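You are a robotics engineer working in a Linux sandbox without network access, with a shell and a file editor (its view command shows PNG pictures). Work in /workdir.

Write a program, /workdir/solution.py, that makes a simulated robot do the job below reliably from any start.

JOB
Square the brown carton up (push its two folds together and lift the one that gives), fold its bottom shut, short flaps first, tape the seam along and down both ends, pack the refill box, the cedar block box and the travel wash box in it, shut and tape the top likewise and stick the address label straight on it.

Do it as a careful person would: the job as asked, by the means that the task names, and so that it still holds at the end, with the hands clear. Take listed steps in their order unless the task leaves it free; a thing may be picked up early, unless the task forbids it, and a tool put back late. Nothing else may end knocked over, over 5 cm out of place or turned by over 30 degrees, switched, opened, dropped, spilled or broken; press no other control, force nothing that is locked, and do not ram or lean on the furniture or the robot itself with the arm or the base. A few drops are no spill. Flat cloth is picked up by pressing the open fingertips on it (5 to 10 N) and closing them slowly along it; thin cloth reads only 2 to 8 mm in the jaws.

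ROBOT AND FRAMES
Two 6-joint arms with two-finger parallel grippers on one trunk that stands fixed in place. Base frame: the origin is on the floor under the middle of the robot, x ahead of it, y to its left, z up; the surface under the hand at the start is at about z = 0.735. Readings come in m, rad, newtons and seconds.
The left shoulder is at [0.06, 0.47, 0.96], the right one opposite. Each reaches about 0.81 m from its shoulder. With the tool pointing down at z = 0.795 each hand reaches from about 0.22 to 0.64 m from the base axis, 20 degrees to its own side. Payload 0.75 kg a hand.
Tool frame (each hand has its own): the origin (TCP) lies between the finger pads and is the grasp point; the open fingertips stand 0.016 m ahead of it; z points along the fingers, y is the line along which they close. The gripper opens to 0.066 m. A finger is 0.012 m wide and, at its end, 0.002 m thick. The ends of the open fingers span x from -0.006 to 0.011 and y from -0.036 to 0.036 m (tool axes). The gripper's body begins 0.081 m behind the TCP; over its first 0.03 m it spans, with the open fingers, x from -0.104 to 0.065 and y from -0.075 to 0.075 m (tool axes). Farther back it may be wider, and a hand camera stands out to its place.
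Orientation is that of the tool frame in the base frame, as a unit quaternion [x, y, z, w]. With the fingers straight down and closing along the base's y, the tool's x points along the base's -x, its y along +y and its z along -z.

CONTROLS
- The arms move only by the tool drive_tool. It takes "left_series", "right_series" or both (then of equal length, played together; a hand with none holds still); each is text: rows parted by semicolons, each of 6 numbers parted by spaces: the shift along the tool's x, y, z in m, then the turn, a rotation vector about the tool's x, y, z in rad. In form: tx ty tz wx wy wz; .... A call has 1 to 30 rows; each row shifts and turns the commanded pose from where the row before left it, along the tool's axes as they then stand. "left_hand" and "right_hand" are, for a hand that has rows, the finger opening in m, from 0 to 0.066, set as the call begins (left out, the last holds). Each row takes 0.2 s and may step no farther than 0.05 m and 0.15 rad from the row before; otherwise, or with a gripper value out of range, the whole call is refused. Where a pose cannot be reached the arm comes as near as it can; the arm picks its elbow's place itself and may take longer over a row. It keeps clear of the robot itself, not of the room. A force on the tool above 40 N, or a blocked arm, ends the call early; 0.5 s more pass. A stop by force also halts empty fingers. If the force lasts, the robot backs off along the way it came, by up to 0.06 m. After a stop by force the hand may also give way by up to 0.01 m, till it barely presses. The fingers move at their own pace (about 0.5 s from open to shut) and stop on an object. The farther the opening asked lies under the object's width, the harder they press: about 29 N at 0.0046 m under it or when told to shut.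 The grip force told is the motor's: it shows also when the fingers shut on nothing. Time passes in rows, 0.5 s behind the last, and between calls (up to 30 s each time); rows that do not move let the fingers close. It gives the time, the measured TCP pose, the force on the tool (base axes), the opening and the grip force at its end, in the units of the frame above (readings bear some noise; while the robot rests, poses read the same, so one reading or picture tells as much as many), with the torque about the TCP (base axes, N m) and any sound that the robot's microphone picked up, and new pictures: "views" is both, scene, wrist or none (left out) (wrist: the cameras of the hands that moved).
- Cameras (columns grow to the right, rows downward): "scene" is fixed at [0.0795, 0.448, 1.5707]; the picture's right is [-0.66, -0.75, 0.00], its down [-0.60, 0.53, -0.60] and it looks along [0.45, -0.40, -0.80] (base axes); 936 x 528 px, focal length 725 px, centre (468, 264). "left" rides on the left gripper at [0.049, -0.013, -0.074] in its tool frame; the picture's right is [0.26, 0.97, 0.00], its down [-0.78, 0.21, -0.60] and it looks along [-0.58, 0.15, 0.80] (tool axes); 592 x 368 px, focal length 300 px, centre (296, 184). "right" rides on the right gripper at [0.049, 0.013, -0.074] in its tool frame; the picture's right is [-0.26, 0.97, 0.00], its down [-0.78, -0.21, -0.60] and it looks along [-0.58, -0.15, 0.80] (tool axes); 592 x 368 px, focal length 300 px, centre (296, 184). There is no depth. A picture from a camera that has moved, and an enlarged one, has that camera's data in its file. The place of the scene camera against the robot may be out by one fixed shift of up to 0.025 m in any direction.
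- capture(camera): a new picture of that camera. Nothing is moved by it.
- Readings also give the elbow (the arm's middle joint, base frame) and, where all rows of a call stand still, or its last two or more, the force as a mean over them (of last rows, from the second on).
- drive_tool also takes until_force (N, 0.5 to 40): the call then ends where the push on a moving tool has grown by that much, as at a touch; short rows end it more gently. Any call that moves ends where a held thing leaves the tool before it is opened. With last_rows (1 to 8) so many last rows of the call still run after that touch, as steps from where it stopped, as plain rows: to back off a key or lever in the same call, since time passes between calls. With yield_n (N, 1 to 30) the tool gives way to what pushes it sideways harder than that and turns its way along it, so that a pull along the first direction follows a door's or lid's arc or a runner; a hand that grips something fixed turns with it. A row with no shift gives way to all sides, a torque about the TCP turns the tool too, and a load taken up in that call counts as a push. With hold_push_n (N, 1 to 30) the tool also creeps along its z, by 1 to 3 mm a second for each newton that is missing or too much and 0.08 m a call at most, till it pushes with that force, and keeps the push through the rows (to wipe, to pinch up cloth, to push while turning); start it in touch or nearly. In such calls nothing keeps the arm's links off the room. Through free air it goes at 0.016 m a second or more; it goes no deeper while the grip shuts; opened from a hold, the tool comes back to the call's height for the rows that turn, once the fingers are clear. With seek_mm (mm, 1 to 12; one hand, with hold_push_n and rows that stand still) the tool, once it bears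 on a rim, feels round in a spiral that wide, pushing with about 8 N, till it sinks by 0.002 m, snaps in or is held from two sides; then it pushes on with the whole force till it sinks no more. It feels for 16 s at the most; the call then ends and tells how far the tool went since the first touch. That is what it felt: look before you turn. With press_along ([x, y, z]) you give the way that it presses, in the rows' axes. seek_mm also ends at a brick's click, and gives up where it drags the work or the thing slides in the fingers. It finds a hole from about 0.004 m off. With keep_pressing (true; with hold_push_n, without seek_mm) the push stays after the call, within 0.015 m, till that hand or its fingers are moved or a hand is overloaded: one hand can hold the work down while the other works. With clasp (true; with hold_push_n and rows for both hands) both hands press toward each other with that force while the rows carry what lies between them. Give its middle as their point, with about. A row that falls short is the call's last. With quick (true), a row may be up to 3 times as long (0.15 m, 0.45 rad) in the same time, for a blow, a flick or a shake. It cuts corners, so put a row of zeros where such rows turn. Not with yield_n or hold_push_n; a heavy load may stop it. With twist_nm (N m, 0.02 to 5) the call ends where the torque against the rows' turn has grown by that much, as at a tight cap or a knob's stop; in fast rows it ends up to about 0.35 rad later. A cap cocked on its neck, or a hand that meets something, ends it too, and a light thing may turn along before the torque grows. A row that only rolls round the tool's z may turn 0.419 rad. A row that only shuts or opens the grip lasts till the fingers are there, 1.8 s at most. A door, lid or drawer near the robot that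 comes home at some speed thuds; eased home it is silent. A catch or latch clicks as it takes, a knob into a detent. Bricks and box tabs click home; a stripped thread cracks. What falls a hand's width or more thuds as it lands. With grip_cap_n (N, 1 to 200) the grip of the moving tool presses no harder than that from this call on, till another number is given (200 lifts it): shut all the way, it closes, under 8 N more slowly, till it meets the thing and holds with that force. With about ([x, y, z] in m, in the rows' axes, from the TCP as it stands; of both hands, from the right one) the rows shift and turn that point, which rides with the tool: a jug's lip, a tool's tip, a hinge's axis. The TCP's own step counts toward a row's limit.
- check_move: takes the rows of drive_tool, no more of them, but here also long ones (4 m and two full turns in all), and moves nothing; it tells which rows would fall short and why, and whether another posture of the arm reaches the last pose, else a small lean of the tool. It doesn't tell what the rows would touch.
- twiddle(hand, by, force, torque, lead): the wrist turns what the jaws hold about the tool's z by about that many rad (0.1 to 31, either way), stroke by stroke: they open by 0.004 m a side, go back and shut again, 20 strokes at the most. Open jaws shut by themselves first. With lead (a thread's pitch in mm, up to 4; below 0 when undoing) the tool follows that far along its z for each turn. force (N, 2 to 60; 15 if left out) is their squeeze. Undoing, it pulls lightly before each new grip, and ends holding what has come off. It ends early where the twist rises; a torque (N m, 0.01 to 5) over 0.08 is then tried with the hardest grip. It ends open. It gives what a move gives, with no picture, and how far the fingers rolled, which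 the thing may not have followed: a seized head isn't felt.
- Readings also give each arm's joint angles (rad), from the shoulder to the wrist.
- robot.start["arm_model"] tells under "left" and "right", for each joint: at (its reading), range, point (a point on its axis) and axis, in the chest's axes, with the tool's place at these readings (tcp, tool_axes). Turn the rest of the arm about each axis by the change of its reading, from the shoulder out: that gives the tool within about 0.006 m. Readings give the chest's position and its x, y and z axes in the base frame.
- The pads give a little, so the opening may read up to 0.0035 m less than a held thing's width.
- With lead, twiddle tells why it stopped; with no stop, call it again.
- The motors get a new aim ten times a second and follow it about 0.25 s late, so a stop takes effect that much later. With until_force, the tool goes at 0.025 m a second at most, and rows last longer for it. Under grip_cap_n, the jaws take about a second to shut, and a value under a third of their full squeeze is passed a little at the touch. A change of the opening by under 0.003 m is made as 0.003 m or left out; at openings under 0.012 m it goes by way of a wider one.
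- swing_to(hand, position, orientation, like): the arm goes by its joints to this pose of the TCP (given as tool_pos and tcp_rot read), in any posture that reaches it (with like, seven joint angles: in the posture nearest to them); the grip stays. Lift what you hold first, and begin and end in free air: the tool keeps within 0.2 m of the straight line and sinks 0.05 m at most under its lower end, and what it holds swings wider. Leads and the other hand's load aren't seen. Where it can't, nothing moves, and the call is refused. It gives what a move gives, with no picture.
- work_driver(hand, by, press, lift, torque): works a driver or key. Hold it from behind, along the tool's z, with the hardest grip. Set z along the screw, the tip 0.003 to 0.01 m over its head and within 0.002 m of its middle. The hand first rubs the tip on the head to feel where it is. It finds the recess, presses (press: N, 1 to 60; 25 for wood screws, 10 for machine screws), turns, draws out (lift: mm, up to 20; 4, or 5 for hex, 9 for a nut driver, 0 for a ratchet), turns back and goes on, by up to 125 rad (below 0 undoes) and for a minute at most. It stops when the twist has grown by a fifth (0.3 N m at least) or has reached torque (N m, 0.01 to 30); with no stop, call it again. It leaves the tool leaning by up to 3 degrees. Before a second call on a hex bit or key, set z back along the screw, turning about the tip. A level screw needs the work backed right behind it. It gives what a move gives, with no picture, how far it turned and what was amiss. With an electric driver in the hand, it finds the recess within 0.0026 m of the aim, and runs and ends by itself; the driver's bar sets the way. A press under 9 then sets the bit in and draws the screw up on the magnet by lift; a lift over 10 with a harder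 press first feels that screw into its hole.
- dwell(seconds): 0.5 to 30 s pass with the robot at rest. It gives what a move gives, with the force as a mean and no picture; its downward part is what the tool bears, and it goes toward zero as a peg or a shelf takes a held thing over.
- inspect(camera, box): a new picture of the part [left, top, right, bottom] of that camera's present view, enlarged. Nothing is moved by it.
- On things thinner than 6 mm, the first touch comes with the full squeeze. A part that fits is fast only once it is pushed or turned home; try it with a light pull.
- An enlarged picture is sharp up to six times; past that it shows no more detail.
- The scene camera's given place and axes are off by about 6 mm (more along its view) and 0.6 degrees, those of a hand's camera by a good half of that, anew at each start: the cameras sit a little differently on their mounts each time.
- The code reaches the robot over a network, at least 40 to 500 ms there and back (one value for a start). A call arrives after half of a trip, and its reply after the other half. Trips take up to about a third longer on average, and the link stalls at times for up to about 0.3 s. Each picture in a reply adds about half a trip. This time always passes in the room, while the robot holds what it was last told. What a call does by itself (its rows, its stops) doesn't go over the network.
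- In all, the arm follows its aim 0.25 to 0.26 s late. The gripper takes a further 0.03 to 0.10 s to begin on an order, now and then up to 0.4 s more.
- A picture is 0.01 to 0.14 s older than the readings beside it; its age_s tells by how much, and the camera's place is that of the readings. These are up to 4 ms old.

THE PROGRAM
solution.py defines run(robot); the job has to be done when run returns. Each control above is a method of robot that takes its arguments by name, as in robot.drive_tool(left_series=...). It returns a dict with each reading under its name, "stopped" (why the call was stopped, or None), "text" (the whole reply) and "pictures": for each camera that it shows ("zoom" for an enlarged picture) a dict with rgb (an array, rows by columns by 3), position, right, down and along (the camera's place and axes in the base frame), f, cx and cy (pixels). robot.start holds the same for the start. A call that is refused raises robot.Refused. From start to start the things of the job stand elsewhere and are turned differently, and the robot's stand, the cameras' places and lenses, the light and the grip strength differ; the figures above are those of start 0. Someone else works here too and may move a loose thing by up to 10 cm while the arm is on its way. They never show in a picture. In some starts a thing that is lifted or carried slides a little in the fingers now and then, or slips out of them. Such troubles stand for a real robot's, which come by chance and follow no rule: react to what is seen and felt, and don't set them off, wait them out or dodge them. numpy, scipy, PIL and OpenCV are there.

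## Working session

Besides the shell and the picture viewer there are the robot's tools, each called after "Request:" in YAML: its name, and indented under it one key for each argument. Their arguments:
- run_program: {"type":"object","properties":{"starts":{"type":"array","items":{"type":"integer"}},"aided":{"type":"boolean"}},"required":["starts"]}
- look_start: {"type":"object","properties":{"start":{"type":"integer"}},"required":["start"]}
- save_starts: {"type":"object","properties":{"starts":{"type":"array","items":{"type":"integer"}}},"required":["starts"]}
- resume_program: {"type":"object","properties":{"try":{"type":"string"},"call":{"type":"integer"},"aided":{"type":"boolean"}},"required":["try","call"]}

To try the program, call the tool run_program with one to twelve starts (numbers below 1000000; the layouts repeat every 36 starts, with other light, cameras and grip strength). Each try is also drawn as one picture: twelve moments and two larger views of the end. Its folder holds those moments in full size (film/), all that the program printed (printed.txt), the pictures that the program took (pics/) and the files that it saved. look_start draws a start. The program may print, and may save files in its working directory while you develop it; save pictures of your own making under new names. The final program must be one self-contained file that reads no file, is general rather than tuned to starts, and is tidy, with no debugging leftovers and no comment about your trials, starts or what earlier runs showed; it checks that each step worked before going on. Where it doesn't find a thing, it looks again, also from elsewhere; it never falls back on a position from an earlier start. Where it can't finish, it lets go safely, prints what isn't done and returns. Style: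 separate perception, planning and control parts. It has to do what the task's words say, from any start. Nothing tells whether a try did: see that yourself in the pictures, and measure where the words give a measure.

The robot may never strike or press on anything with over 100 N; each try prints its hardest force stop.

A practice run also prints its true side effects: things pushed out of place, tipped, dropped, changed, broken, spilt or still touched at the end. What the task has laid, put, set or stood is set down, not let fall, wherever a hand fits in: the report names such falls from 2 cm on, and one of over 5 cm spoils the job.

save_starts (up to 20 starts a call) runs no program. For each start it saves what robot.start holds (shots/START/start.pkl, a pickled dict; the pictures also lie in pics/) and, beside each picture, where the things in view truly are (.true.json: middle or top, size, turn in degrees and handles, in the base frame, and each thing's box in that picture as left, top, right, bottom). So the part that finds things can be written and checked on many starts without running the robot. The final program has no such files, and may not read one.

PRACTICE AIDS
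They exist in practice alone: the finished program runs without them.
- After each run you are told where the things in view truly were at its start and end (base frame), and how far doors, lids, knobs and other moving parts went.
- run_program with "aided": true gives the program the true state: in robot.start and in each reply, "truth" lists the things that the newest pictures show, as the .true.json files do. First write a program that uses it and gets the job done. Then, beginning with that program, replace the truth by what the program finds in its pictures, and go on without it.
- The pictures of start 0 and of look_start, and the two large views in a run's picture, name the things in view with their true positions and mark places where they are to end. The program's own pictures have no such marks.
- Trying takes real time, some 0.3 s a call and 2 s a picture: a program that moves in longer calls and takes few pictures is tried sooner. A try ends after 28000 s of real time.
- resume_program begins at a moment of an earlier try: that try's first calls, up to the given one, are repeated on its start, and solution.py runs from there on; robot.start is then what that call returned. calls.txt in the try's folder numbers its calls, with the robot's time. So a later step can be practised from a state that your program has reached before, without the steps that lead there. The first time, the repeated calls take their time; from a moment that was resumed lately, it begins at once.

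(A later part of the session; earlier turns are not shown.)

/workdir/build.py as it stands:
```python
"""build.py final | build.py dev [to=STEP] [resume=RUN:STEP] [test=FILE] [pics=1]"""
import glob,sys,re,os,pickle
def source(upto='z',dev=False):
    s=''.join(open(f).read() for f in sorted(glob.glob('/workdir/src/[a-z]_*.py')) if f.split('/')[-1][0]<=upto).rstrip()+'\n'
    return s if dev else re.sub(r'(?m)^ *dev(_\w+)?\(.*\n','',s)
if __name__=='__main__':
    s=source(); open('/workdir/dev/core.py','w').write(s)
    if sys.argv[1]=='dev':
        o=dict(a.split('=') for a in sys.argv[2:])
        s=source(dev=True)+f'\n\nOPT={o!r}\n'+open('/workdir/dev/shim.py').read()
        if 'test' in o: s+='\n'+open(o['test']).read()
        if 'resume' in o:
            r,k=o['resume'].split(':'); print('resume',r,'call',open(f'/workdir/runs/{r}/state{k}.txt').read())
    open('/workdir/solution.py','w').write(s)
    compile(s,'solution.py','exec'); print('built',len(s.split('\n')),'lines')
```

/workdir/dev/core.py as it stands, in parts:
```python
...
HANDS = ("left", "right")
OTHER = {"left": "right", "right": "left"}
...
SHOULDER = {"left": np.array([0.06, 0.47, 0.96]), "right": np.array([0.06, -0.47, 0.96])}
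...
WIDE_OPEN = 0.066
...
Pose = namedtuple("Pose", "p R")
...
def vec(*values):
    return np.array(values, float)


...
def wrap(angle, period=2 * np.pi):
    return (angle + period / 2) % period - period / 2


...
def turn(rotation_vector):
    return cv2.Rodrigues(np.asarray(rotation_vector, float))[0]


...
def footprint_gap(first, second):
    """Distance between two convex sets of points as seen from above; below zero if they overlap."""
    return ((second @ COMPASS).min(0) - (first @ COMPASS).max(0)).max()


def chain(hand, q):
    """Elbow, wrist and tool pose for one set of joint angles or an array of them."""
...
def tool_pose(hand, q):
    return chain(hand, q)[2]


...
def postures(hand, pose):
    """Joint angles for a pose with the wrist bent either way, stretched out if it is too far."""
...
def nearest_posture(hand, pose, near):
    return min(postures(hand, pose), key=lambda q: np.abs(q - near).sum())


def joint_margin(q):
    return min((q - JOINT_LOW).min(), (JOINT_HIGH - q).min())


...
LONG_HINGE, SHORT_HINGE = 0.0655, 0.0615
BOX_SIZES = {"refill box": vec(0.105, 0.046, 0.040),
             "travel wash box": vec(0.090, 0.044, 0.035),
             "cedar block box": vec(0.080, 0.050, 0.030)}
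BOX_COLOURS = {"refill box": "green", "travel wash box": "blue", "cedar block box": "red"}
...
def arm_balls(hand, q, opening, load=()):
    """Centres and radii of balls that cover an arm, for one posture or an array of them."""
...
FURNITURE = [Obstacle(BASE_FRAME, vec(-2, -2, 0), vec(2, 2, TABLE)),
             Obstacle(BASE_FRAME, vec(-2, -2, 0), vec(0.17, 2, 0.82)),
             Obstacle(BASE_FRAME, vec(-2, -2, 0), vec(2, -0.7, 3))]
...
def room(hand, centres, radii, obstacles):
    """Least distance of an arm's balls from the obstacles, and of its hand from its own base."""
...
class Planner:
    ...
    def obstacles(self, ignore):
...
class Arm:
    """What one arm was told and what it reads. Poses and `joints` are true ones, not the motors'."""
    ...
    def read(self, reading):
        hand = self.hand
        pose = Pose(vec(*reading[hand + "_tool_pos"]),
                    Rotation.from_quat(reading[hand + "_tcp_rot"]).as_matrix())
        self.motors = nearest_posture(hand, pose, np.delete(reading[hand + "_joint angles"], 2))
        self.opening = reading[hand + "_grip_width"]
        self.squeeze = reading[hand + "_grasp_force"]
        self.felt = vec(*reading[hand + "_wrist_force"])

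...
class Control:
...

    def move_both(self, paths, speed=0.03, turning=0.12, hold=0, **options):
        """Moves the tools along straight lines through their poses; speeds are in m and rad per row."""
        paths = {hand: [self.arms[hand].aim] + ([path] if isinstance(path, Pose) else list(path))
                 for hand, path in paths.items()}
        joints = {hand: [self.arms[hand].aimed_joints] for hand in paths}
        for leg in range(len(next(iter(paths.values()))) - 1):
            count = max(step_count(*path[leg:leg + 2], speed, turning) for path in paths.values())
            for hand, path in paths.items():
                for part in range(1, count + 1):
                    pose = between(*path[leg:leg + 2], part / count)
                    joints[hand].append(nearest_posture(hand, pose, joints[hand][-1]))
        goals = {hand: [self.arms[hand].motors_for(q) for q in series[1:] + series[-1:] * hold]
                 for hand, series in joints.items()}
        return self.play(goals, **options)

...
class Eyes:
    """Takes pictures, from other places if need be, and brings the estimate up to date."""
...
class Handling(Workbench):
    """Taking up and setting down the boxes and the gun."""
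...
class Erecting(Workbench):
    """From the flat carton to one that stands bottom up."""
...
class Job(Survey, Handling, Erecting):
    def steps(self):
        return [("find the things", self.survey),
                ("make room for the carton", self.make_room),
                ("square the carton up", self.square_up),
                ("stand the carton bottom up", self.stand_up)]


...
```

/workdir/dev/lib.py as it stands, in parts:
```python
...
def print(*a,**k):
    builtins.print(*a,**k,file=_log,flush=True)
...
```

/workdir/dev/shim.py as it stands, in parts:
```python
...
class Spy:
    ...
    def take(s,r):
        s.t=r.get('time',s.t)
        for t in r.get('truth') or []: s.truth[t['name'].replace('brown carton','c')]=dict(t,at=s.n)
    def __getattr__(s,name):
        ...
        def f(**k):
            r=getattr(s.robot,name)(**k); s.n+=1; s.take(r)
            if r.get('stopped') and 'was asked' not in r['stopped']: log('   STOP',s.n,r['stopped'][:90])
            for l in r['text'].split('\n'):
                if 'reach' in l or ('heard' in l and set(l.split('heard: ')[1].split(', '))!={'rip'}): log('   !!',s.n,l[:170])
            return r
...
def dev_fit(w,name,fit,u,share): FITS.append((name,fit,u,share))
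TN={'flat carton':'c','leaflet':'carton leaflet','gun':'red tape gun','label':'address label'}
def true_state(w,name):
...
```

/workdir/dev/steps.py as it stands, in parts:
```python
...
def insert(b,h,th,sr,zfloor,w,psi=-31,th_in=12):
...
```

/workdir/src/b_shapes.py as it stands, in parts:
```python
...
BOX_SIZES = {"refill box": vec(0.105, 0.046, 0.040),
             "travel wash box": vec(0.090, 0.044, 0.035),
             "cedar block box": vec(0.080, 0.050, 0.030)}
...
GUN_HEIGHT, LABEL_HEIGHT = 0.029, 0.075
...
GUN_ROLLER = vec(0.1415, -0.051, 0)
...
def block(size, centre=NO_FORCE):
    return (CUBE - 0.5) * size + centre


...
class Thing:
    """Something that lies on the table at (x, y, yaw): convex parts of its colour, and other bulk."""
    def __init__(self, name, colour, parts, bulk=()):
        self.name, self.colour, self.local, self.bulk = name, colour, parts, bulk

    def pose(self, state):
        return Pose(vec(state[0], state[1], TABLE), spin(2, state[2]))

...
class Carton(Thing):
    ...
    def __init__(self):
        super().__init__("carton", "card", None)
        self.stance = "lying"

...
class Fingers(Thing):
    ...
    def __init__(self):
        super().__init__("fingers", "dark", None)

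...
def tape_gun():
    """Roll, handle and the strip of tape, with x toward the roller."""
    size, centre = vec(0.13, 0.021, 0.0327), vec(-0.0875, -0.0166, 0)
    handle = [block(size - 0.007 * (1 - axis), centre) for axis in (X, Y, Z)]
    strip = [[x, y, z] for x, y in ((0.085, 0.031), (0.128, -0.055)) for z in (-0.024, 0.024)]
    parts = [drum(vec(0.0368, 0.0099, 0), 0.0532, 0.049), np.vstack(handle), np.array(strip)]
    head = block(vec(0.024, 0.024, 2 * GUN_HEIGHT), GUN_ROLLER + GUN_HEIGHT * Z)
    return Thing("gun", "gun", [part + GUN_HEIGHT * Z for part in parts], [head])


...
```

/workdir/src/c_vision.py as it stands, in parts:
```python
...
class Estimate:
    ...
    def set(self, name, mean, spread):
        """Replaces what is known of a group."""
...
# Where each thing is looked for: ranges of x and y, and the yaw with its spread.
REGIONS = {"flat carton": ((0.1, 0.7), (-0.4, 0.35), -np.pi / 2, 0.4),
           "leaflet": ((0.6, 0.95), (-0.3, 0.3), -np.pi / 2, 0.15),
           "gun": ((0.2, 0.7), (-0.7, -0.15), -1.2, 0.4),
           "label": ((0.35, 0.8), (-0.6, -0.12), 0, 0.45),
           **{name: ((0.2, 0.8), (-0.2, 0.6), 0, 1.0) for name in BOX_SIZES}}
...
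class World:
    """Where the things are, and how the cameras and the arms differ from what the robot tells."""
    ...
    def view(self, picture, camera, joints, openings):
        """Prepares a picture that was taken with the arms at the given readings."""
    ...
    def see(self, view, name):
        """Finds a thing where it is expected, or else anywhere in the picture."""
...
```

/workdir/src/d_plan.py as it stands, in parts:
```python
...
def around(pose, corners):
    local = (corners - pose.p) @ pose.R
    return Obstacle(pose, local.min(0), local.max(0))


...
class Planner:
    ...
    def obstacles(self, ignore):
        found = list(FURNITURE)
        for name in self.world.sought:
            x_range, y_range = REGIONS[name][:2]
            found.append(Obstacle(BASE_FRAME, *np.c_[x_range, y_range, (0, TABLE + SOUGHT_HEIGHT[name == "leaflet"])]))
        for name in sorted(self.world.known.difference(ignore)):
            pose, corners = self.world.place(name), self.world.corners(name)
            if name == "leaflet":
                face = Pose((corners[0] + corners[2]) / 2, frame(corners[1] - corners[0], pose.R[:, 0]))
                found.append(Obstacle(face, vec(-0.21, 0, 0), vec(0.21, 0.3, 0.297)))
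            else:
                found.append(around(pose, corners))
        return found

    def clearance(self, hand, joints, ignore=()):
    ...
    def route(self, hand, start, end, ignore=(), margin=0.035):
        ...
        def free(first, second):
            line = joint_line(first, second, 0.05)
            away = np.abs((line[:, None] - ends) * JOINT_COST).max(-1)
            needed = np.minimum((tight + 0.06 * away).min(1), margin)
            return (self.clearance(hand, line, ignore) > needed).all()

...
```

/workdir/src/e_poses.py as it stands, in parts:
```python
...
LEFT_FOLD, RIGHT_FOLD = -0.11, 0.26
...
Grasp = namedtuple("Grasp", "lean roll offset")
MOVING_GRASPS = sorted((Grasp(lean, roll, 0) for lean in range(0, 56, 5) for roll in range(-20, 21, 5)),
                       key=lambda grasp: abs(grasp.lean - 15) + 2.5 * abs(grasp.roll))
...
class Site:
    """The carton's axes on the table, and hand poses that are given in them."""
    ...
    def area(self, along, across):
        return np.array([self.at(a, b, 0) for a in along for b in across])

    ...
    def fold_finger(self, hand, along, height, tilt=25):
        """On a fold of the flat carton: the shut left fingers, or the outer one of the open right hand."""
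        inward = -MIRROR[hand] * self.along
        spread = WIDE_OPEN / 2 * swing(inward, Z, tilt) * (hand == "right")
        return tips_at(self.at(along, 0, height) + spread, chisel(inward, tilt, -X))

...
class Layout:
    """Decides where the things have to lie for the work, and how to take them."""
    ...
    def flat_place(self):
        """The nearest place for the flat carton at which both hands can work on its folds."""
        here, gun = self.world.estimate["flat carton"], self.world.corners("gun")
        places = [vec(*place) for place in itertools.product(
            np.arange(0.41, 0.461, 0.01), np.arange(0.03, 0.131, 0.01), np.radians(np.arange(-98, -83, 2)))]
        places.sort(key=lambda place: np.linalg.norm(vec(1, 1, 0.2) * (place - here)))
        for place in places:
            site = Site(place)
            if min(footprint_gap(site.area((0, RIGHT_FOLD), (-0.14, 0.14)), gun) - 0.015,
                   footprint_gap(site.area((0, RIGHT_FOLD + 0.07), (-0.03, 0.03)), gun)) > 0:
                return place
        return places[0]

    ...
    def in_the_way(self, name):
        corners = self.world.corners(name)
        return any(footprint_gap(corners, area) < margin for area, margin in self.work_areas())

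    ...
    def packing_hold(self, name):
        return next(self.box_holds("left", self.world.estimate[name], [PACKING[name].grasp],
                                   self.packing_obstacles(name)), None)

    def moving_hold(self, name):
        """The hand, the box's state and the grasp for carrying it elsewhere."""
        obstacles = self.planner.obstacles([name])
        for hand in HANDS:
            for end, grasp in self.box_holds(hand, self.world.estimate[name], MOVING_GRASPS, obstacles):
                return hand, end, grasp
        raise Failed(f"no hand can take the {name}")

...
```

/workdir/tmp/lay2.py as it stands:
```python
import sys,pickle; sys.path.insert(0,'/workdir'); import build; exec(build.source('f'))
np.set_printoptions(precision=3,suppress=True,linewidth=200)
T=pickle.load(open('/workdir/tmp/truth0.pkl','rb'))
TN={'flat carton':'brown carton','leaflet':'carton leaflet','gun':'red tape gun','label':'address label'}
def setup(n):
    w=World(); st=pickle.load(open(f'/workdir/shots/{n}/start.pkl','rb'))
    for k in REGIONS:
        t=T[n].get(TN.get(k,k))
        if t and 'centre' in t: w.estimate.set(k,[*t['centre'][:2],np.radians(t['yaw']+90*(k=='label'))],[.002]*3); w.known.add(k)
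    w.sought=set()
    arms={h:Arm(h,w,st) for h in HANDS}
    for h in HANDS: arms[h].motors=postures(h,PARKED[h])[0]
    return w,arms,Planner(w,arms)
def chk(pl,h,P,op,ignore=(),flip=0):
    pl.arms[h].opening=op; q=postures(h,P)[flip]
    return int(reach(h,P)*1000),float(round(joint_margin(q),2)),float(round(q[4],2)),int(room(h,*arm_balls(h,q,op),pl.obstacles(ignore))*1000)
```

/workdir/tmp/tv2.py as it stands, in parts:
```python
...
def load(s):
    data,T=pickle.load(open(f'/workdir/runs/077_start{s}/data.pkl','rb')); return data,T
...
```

```bash
cd /workdir; cat > dev/fake.py <<'EOF'
"""kinematic dry run with faked senses: python3 dev/fake.py START..."""
import sys,pickle,time,traceback; sys.path.insert(0,'/workdir'); import build; exec(build.source())
T=pickle.load(open('/workdir/tmp/truth0.pkl','rb'))
TN={'flat carton':'brown carton','leaflet':'carton leaflet','gun':'red tape gun','label':'address label'}
DEF={'gun':[.38,-.45,-1.2],'leaflet':[.76,0,-1.57],'refill box':[.35,.42,0],'cedar block box':[.56,.44,0]}
class Fake:
    class Refused(Exception): pass
    def __init__(s,n):
        s.start=pickle.load(open(f'/workdir/shots/{n}/start.pkl','rb')); s.r=dict(s.start); s.t=0; s.n=0; s.bad={}
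        s.P={h:Pose(np.array(s.r[h+'_tool_pos']),Rotation.from_quat(s.r[h+'_tcp_rot']).as_matrix()) for h in HANDS}
    def put(s,h,P,near=None):
        s.P[h]=P; q=nearest_posture(h,P,np.delete(s.r[h+'_joint angles'] if near is None else near,2))
        s.r[h+'_tool_pos']=P.p.tolist(); s.r[h+'_tcp_rot']=Rotation.from_matrix(P.R).as_quat().tolist(); s.r[h+'_joint angles']=np.insert(q,2,0).tolist()
    def out(s,text=''): s.n+=1; return dict(s.r,text=text,stopped=None,time=s.t)
    def swing_to(s,hand,position,orientation,like): s.put(hand,Pose(np.array(position),Rotation.from_quat(orientation).as_matrix()),like); s.t+=1.6; return s.out()
    def drive_tool(s,**k):
        for h in HANDS:
            if h+'_series' in k:
                rows=[np.array(r.split(),float) for r in k[h+'_series'].split(';')]; assert len(rows)<=30
                for r in rows:
                    assert np.linalg.norm(r[:3])<=0.05 and np.linalg.norm(r[3:])<=0.15
                    P=s.P[h]; s.put(h,Pose(P.p+P.R@r[:3],P.R@turn(r[3:])))
            if h+'_hand' in k: s.r[h+'_grip_width']=max(k[h+'_hand'],0.003)
        s.t+=0.2*len(rows)+0.5; return s.out('heard: rip, rip, snap')
    def dwell(s,seconds): return s.out()
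def where():
    return '/'.join(f.name+':'+str(f.lineno) for f in traceback.extract_stack() if f.name not in('<module>','where','note','play','move','move_both','stay','shift','grip','<lambda>','dry'))[-60:]
def dry(n):
    F=Fake(n); job=Job(F); w=job.world
    for k in REGIONS:
        t=T[n].get(TN.get(k,k)); w.estimate.set(k,[*t['centre'][:2],np.radians(t['yaw']+90*(k=='label'))] if t and 'centre' in t else DEF[k],[.002]*3); w.known.add(k)
    w.sought=set()
    Control.view=Control.capture=lambda *a: None; World.find_fingers=lambda *a: True; Eyes.zoom=lambda *a: None
    Eyes.examine=lambda s,v,names: set(names); Control.touch_down=Control.settle=lambda *a,**k: None
    Handling.holds=lambda *a: True
    for nm in ('is_packed','label_is_on','flaps_are_down'):
        setattr(Job,nm,lambda *a: True)
    if not hasattr(Erecting,'_of'): Erecting._of=Erecting.open_folds; Control._play=Control.play
    Erecting.open_folds=lambda s,*a: s._of(*a) or True
    def note(key,v):
        key=(where(),key); F.bad[key]=min(F.bad.get(key,9),v)
    def play(s,goals,*a,**k):
        for h,qs in goals.items():
            Q=np.vstack([s.arms[h].goal]+list(qs)); P=tool_pose(h,Q); o=s.arms[OTHER[h]]
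            m=min(joint_margin(q) for q in Q[1:])
            if m<0.05: note(h[0]+' joint',m)
            r=np.linalg.norm(chain(h,Q[1:])[1]-SHOULDER[h],axis=1).max()
            if r>0.597: note(h[0]+' reach',-r)
            if np.abs(np.diff(Q,axis=0)).max()>0.45: note(h[0]+' jump',-np.abs(np.diff(Q,axis=0)).max())
            c,rad=arm_balls(h,Q[1:],s.arms[h].opening); Qo=np.array(goals[o.hand]) if o.hand in goals else o.goal[None]; c2,r2=arm_balls(o.hand,Qo,o.opening)
            d=(np.linalg.norm(c[:,:,None]-c2[:,None],axis=-1)-rad[:,None]-r2).min()
            if d<0.02: note('arms',d)
            d=room(h,c,rad,FURNITURE[1:]).min()
            if d<0.01: note(h[0]+' platform',d)
            ob=[x for x in s.planner.obstacles(['carton','flat carton'])[3:]]
            d=room(h,c,rad,ob).min()
            if d<0.005 and not any(x in where() for x in('_box','_gun','label')): note(h[0]+' thing',d)
        return s._play(goals,*a,**k)
    Control.play=play
    t=time.time()
    for name,step in job.steps():
        try: step()
        except Failed as e: print(n,'FAILED',name,e,where()); break
    print(n,'calls',F.n,'t',int(F.t),'cpu',int(time.time()-t),'; '.join(f'{a} {b} {v:.3f}' for (a,b),v in F.bad.items()))
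for n in (map(int,sys.argv[1:]) if len(sys.argv)>1 else range(36)): dry(n)
EOF
python3 dev/fake.py 26 0 4 2>&1 | tail -20
```

```text
26 FAILED make room for the carton no hand can take the travel wash box 
26 calls 38 t 67 cpu 1 
Traceback (most recent call last):
  File "/workdir/dev/fake.py", line 65, in <module>
    for n in (map(int,sys.argv[1:]) if len(sys.argv)>1 else range(36)): dry(n)
                                                                        ~~~^^^
  File "/workdir/dev/fake.py", line 62, in dry
    try: step()
         ~~~~^^
  File "<string>", line 1657, in square_up
  File "<string>", line 1480, in approach
  File "<string>", line 1377, in travel
  File "<string>", line 845, in route
TypeError: can't multiply sequence by non-int of type 'numpy.bool'
```

```bash
cd /workdir; sed -i 's/return (self.clearance(hand, line, ignore) > needed).all()/return bool((self.clearance(hand, line, ignore) > needed).all())/' src/d_plan.py
sed -i 's/for lean in range(0, 56, 5) for roll/for lean in range(-35, 56, 5) for roll/' src/e_poses.py
cat > tmp/a8.py <<'EOF'
exec(open('/workdir/tmp/lay2.py').read())
import time
for n in range(36):
    st=pickle.load(open(f'/workdir/shots/{n}/start.pkl','rb')); w=World(); arms={h:Arm(h,w,st) for h in HANDS}
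    v=w.view(st['pictures']['scene'],'scene',{h:a.motors for h,a in arms.items()},{h:a.opening for h,a in arms.items()})
    o=[n]; t0=time.time()
    for k in REGIONS:
        ok=w.see(v,k); t=T[n].get(TN.get(k,k)); e=w.estimate[k]
        if ok and t and 'centre' in t:
            d=np.linalg.norm(e[:2]-t['centre'][:2]); a=np.degrees(wrap(e[2]-np.radians(t['yaw']+90*(k=='label')),np.pi))
            if d>0.035 or abs(a)>10: o.append(f'{k} BAD {d:.3f} {a:.0f}')
        elif ok: T[n][TN.get(k,k)]=dict(centre=[*e[:2],0],yaw=np.degrees(e[2]),est=1); o.append(f'{k[:4]}={e[:2].round(2)}')
        else: o.append('-'+k[:4])
    print(*o,end=' | ' if n%3<2 else '\n')
pickle.dump(T,open('/workdir/tmp/truth0.pkl','wb'))
EOF
python3 tmp/a8.py; python3 dev/fake.py 2>&1 | cut -c1-250
```

```text
0 -labe -refi -trav -ceda | 1 leaf=[0.79 0.04] -labe -refi | 2 leaf=[0.81 0.08] -refi
3 leaf=[ 0.8 -0. ] -gun | 4 -leaf -refi -trav -ceda | 5 -flat leaf=[ 0.81 -0.02]
6 -flat leaf=[ 0.73 -0.05] -gun -labe -ceda | 7 -gun | 8 leaf=[0.76 0.09] -gun -labe
9 -flat gun=[ 0.38 -0.39] -trav -ceda | 10 leaf=[0.76 0.  ] | 11 -gun -labe
12 leaf=[0.75 0.  ] -refi -ceda | 13 leaf=[0.78 0.01] -gun -labe | 14 leaf=[0.78 0.04] -gun -labe -refi -trav -ceda
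15 leaf=[ 0.85 -0.  ] -labe | 16 leaf=[0.74 0.1 ] -gun | 17 -gun -labe
18 leaf=[ 0.81 -0.01] -gun -labe | 19 leaf=[ 0.79 -0.03] -gun -labe | 20 leaf=[0.76 0.05] -labe -refi -trav -ceda
21 leaf=[0.82 0.02] -gun -labe -refi -trav -ceda | 22 leaf=[0.81 0.04] -gun -labe | 23 -flat leaf=[ 0.81 -0.06] -gun -labe -trav
24 leaf=[0.86 0.1 ] -gun -refi -trav -ceda | 25 leaf=[ 0.86 -0.01] -gun -refi -trav -ceda | 26 leaf=[0.81 0.04] -gun
27 leaf=[ 0.79 -0.11] -gun -labe | 28 -gun -labe -trav | 29 leaf=[0.79 0.04] -gun
30 leaf=[ 0.81 -0.1 ] -gun -labe | 31 leaf=[0.82 0.04] -gun -labe | 32 leaf=[ 0.77 -0.01] -gun -trav -ceda
33 leaf=[0.8 0. ] -gun -labe | 34 leaf=[ 0.81 -0.02] -gun -refi -ceda | 35 -leaf -labe -refi -trav
0 calls 105 t 175 cpu 3 square_up:1655/draw_carton_near:1643 r thing -0.003; square_up:1655/draw_carton_near:1645 r thing -0.003; square_up:1655/draw_carton_near:1646 r thing 0.004; square_up:1660 r thing -0.021; square_up:1664/open_folds:1696 r thin
1 calls 104 t 172 cpu 3 square_up:1660 r thing -0.003; square_up:1664/open_folds:1696 r thing -0.002; square_up:1664/open_folds:1699 r thing -0.000; square_up:1664/open_folds:1701 r thing 0.002; square_up:1664/open_folds:1703 r thing 0.003
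2 calls 105 t 178 cpu 3 square_up:1660 r thing -0.010; square_up:1664/open_folds:1696 r thing -0.009; square_up:1664/open_folds:1699 r thing -0.007; square_up:1664/open_folds:1701 r thing -0.003; square_up:1664/open_folds:1703 r thing -0.002
3 calls 82 t 136 cpu 2 
4 FAILED make room for the carton there is no free place for the travel wash box 
4 calls 35 t 59 cpu 2 
5 calls 91 t 150 cpu 2 
6 calls 82 t 136 cpu 2 
7 FAILED make room for the carton the boxes could not be moved out of the way 
7 calls 125 t 153 cpu 2 
8 calls 82 t 138 cpu 2 square_up:1660 r thing -0.012; square_up:1664/open_folds:1696 r thing -0.011; square_up:1664/open_folds:1699 r thing -0.008; square_up:1664/open_folds:1701 r thing -0.004; square_up:1664/open_folds:1703 r thing -0.003
9 calls 92 t 149 cpu 2 square_up:1657/approach:1481 r thing -0.001; square_up:1657/approach:1486 r thing -0.001; square_up:1660 r thing -0.027; square_up:1664/open_folds:1696 r thing -0.023; square_up:1664/open_folds:1699 r thing -0.020; square_up:16
10 calls 82 t 141 cpu 2 square_up:1660 r thing -0.010; square_up:1664/open_folds:1696 r thing -0.009; square_up:1664/open_folds:1699 r thing -0.007; square_up:1664/open_folds:1701 r thing -0.001; square_up:1664/open_folds:1703 r thing -0.000
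11 calls 81 t 137 cpu 2 
12 calls 92 t 151 cpu 3 
13 calls 81 t 135 cpu 2 
14 calls 105 t 172 cpu 3 square_up:1657/approach:1481 r thing -0.001; square_up:1657/approach:1486 r thing -0.001; square_up:1660 r thing -0.029; square_up:1664/open_folds:1696 r thing -0.028; square_up:1664/open_folds:1699 r thing -0.023; square_up:
15 calls 95 t 159 cpu 2 square_up:1655/draw_carton_near:1639 r thing -0.010; square_up:1655/draw_carton_near:1642 r thing -0.010; square_up:1655/draw_carton_near:1643 r thing -0.006; square_up:1655/draw_carton_near:1645 r thing 0.002; square_up:1657/
16 calls 104 t 173 cpu 3 square_up:1657/approach:1481 r thing 0.002; square_up:1657/approach:1486 r thing 0.002; square_up:1660 r thing -0.013; square_up:1664/open_folds:1696 r thing -0.013; square_up:1664/open_folds:1699 r thing -0.012; square_up:16
17 calls 91 t 150 cpu 2 
18 calls 81 t 137 cpu 2 square_up:1657/approach:1480/travel:1388 r thing 0.005; square_up:1657/approach:1481 r thing 0.005; square_up:1657/approach:1486 r thing 0.005; square_up:1660 r thing -0.023; square_up:1664/open_folds:1696 r thing -0.022; squa
19 calls 81 t 139 cpu 2 square_up:1660 r thing -0.027; square_up:1664/open_folds:1696 r thing -0.024; square_up:1664/open_folds:1699 r thing -0.017; square_up:1664/open_folds:1701 r thing -0.013; square_up:1664/open_folds:1703 r thing -0.011
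20 calls 92 t 150 cpu 2 
21 calls 82 t 137 cpu 2 square_up:1660 r thing -0.005; square_up:1664/open_folds:1696 r thing -0.001
22 calls 94 t 159 cpu 3 
23 calls 71 t 126 cpu 2 square_up:1660 r thing 0.005
24 calls 91 t 156 cpu 3 
25 calls 81 t 138 cpu 2 square_up:1660 r thing -0.011; square_up:1664/open_folds:1696 r thing -0.010; square_up:1664/open_folds:1699 r thing -0.004; square_up:1664/open_folds:1701 r thing 0.004; square_up:1664/open_folds:1703 r thing 0.005
26 calls 84 t 149 cpu 2 
27 calls 102 t 163 cpu 2 
28 calls 84 t 146 cpu 2 
29 calls 72 t 125 cpu 2 square_up:1660 r thing 0.002
30 calls 92 t 152 cpu 2 square_up:1655/draw_carton_near:1639 r thing -0.020; square_up:1655/draw_carton_near:1642 r thing -0.020; square_up:1655/draw_carton_near:1643 r thing -0.017
31 calls 94 t 157 cpu 3 square_up:1657/approach:1481 r thing 0.001; square_up:1657/approach:1486 r thing 0.001; square_up:1660 r thing -0.022; square_up:1664/open_folds:1696 r thing -0.022; square_up:1664/open_folds:1699 r thing -0.017; square_up:166
32 calls 81 t 140 cpu 2 square_up:1655/draw_carton_near:1639 r thing -0.004; square_up:1655/draw_carton_near:1642 r thing -0.004; square_up:1655/draw_carton_near:1643 r thing -0.004
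33 calls 81 t 135 cpu 2 square_up:1655/draw_carton_near:1639 r thing -0.005; square_up:1655/draw_carton_near:1642 r thing -0.005; square_up:1655/draw_carton_near:1643 r thing -0.002; square_up:1660 r thing 0.004
34 calls 61 t 111 cpu 2 
35 calls 91 t 151 cpu 2 square_up:1660 r thing -0.006; square_up:1664/open_folds:1696 r thing -0.003; square_up:1664/open_folds:1699 r thing 0.005
```

```bash
cd /workdir; python3 - <<'EOF'
s=open('/workdir/src/d_plan.py').read()
s=s.replace('''            else:
                found.append(around(pose, corners))
''','''            elif name == "gun":
                found += [around(pose, pose.p + part @ pose.R.T) for part in self.world.things[name].pieces]
            else:
                found.append(around(pose, corners))
''')
open('/workdir/src/d_plan.py','w').write(s)
s=open('/workdir/src/b_shapes.py').read()
s=s.replace('''        self.name, self.colour, self.local, self.bulk = name, colour, parts, bulk
''','''        self.name, self.colour, self.local, self.bulk = name, colour, parts, bulk
        self.pieces = [*parts, *bulk]
''')
s=s.replace('super().__init__("carton", "card", None)','super().__init__("carton", "card", ())').replace('super().__init__("fingers", "dark", None)','super().__init__("fingers", "dark", ())')
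s=s.replace('''    head = block(vec(0.024, 0.024, 2 * GUN_HEIGHT), GUN_ROLLER + GUN_HEIGHT * Z)
    return Thing("gun", "gun", [part + GUN_HEIGHT * Z for part in parts], [head])''','''    bulk = [block(vec(0.024, 0.024, 0.058), GUN_ROLLER), block(vec(0.13, 0.05, 0.058), vec(0.06, -0.02, 0))]
    return Thing("gun", "gun", *([part + GUN_HEIGHT * Z for part in group] for group in (parts, bulk)))''')
open('/workdir/src/b_shapes.py','w').write(s)
s=open('/workdir/src/e_poses.py').read()
a=s.index('        for place in places:\n            site = Site(place)'); b=s.index('        return places[0]')
s=s[:a]+'''        obstacles = self.planner.obstacles(["flat carton", *BOX_SIZES])[len(FURNITURE):]
        for place in places:
            site = Site(place)
            finger = postures("right", site.fold_finger("right", RIGHT_FOLD + 0.016, 0))[0]
            if (footprint_gap(site.area((0, RIGHT_FOLD), (-0.14, 0.14)), gun) > 0.015
                    and room("right", *arm_balls("right", finger, WIDE_OPEN), obstacles) > 0.004):
                return place
'''+s[b:]
s=s.replace("np.arange(0.41, 0.461, 0.01), np.arange(0.03, 0.131, 0.01)","np.arange(0.4, 0.461, 0.01), np.arange(0.03, 0.151, 0.01)")
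open('/workdir/src/e_poses.py','w').write(s)
EOF
sed -i "s/return '\/'.join(f.name+':'+str(f.lineno) for f in traceback.extract_stack() if f.name not in(\(.*\)))\[-60:\]/return '\/'.join(f.name for f in traceback.extract_stack() if f.name not in(\1))[-40:]/" dev/fake.py; python3 dev/fake.py 2>&1 | cut -c1-200 | grep -E "FAIL|\;|[a-z] -?0\.0"; cat > tmp/a9.py <<'EOF'
exec(open('/workdir/tmp/lay2.py').read())
for n in (4,7):
    w,arms,pl=setup(n); L=Layout(w,pl)
    if 'gun' not in w.known: w.estimate.set('gun',[.38,-.45,-1.2],[1,1,1]); w.known.add('gun')
    print({k:w.estimate[k] for k in w.known})
    for b in BOX_SIZES: print(b,L.in_the_way(b),L.packing_hold(b),L.moving_hold(b))
EOF
python3 tmp/a9.py
```

```text
4 FAILED make room for the carton there is no free place for the travel wash box 
7 FAILED make room for the carton the boxes could not be moved out of the way 
{'refill box': array([ 0.385,  0.213, -1.361]), 'gun': array([ 0.348, -0.438, -1.204]), 'flat carton': array([ 0.343, -0.009, -1.169]), 'label': array([ 0.592, -0.392, -0.436]), 'travel wash box': array([ 0.606, -0.084,  1.588]), 'cedar block box': array([ 0.576,  0.217, -2.199])}
refill box True (array([0.385, 0.213, 1.78 ]), Grasp(lean=-5, roll=0, offset=-0.025)) ('left', array([ 0.385,  0.213, -1.361]), Grasp(lean=15, roll=0, offset=0))
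travel wash box False None ('right', array([ 0.606, -0.084,  1.588]), Grasp(lean=25, roll=15, offset=0))
cedar block box False (array([0.576, 0.217, 0.942]), Grasp(lean=15, roll=0, offset=0)) ('left', array([0.576, 0.217, 0.942]), Grasp(lean=15, roll=0, offset=0))
{'refill box': array([ 0.34 ,  0.256, -2.758]), 'leaflet': array([ 0.767,  0.015, -1.902]), 'gun': array([ 0.38, -0.45, -1.2 ]), 'flat carton': array([ 0.451, -0.023, -2.007]), 'label': array([ 0.681, -0.37 ,  0.157]), 'travel wash box': array([ 0.469,  0.323, -0.489]), 'cedar block box': array([ 0.551,  0.169, -1.344])}
refill box False (array([0.34 , 0.256, 0.384]), Grasp(lean=-5, roll=0, offset=-0.025)) ('left', array([0.34 , 0.256, 0.384]), Grasp(lean=15, roll=0, offset=0))
travel wash box False None ('left', array([ 0.469,  0.323, -0.489]), Grasp(lean=15, roll=0, offset=0))
cedar block box True (array([ 0.551,  0.169, -1.344]), Grasp(lean=15, roll=0, offset=0)) ('left', array([ 0.551,  0.169, -1.344]), Grasp(lean=15, roll=0, offset=0))grep: warning: stray \ before ;
```

```bash
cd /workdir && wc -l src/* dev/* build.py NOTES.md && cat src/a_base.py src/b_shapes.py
```

```text
    167 src/a_base.py
    160 src/b_shapes.py
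    419 src/c_vision.py
    135 src/d_plan.py
    271 src/e_poses.py
    301 src/f_control.py
    329 src/g_steps.py
     12 src/z_job.py
      0 dev/__pycache__
   1777 dev/core.py
     44 dev/dry.py
     65 dev/fake.py
    264 dev/lib.py
     90 dev/shim.py
    256 dev/steps.py
     18 dev/vis.py
     15 build.py
     64 NOTES.md
   4387 totalwc: dev/__pycache__: Is a directory
```

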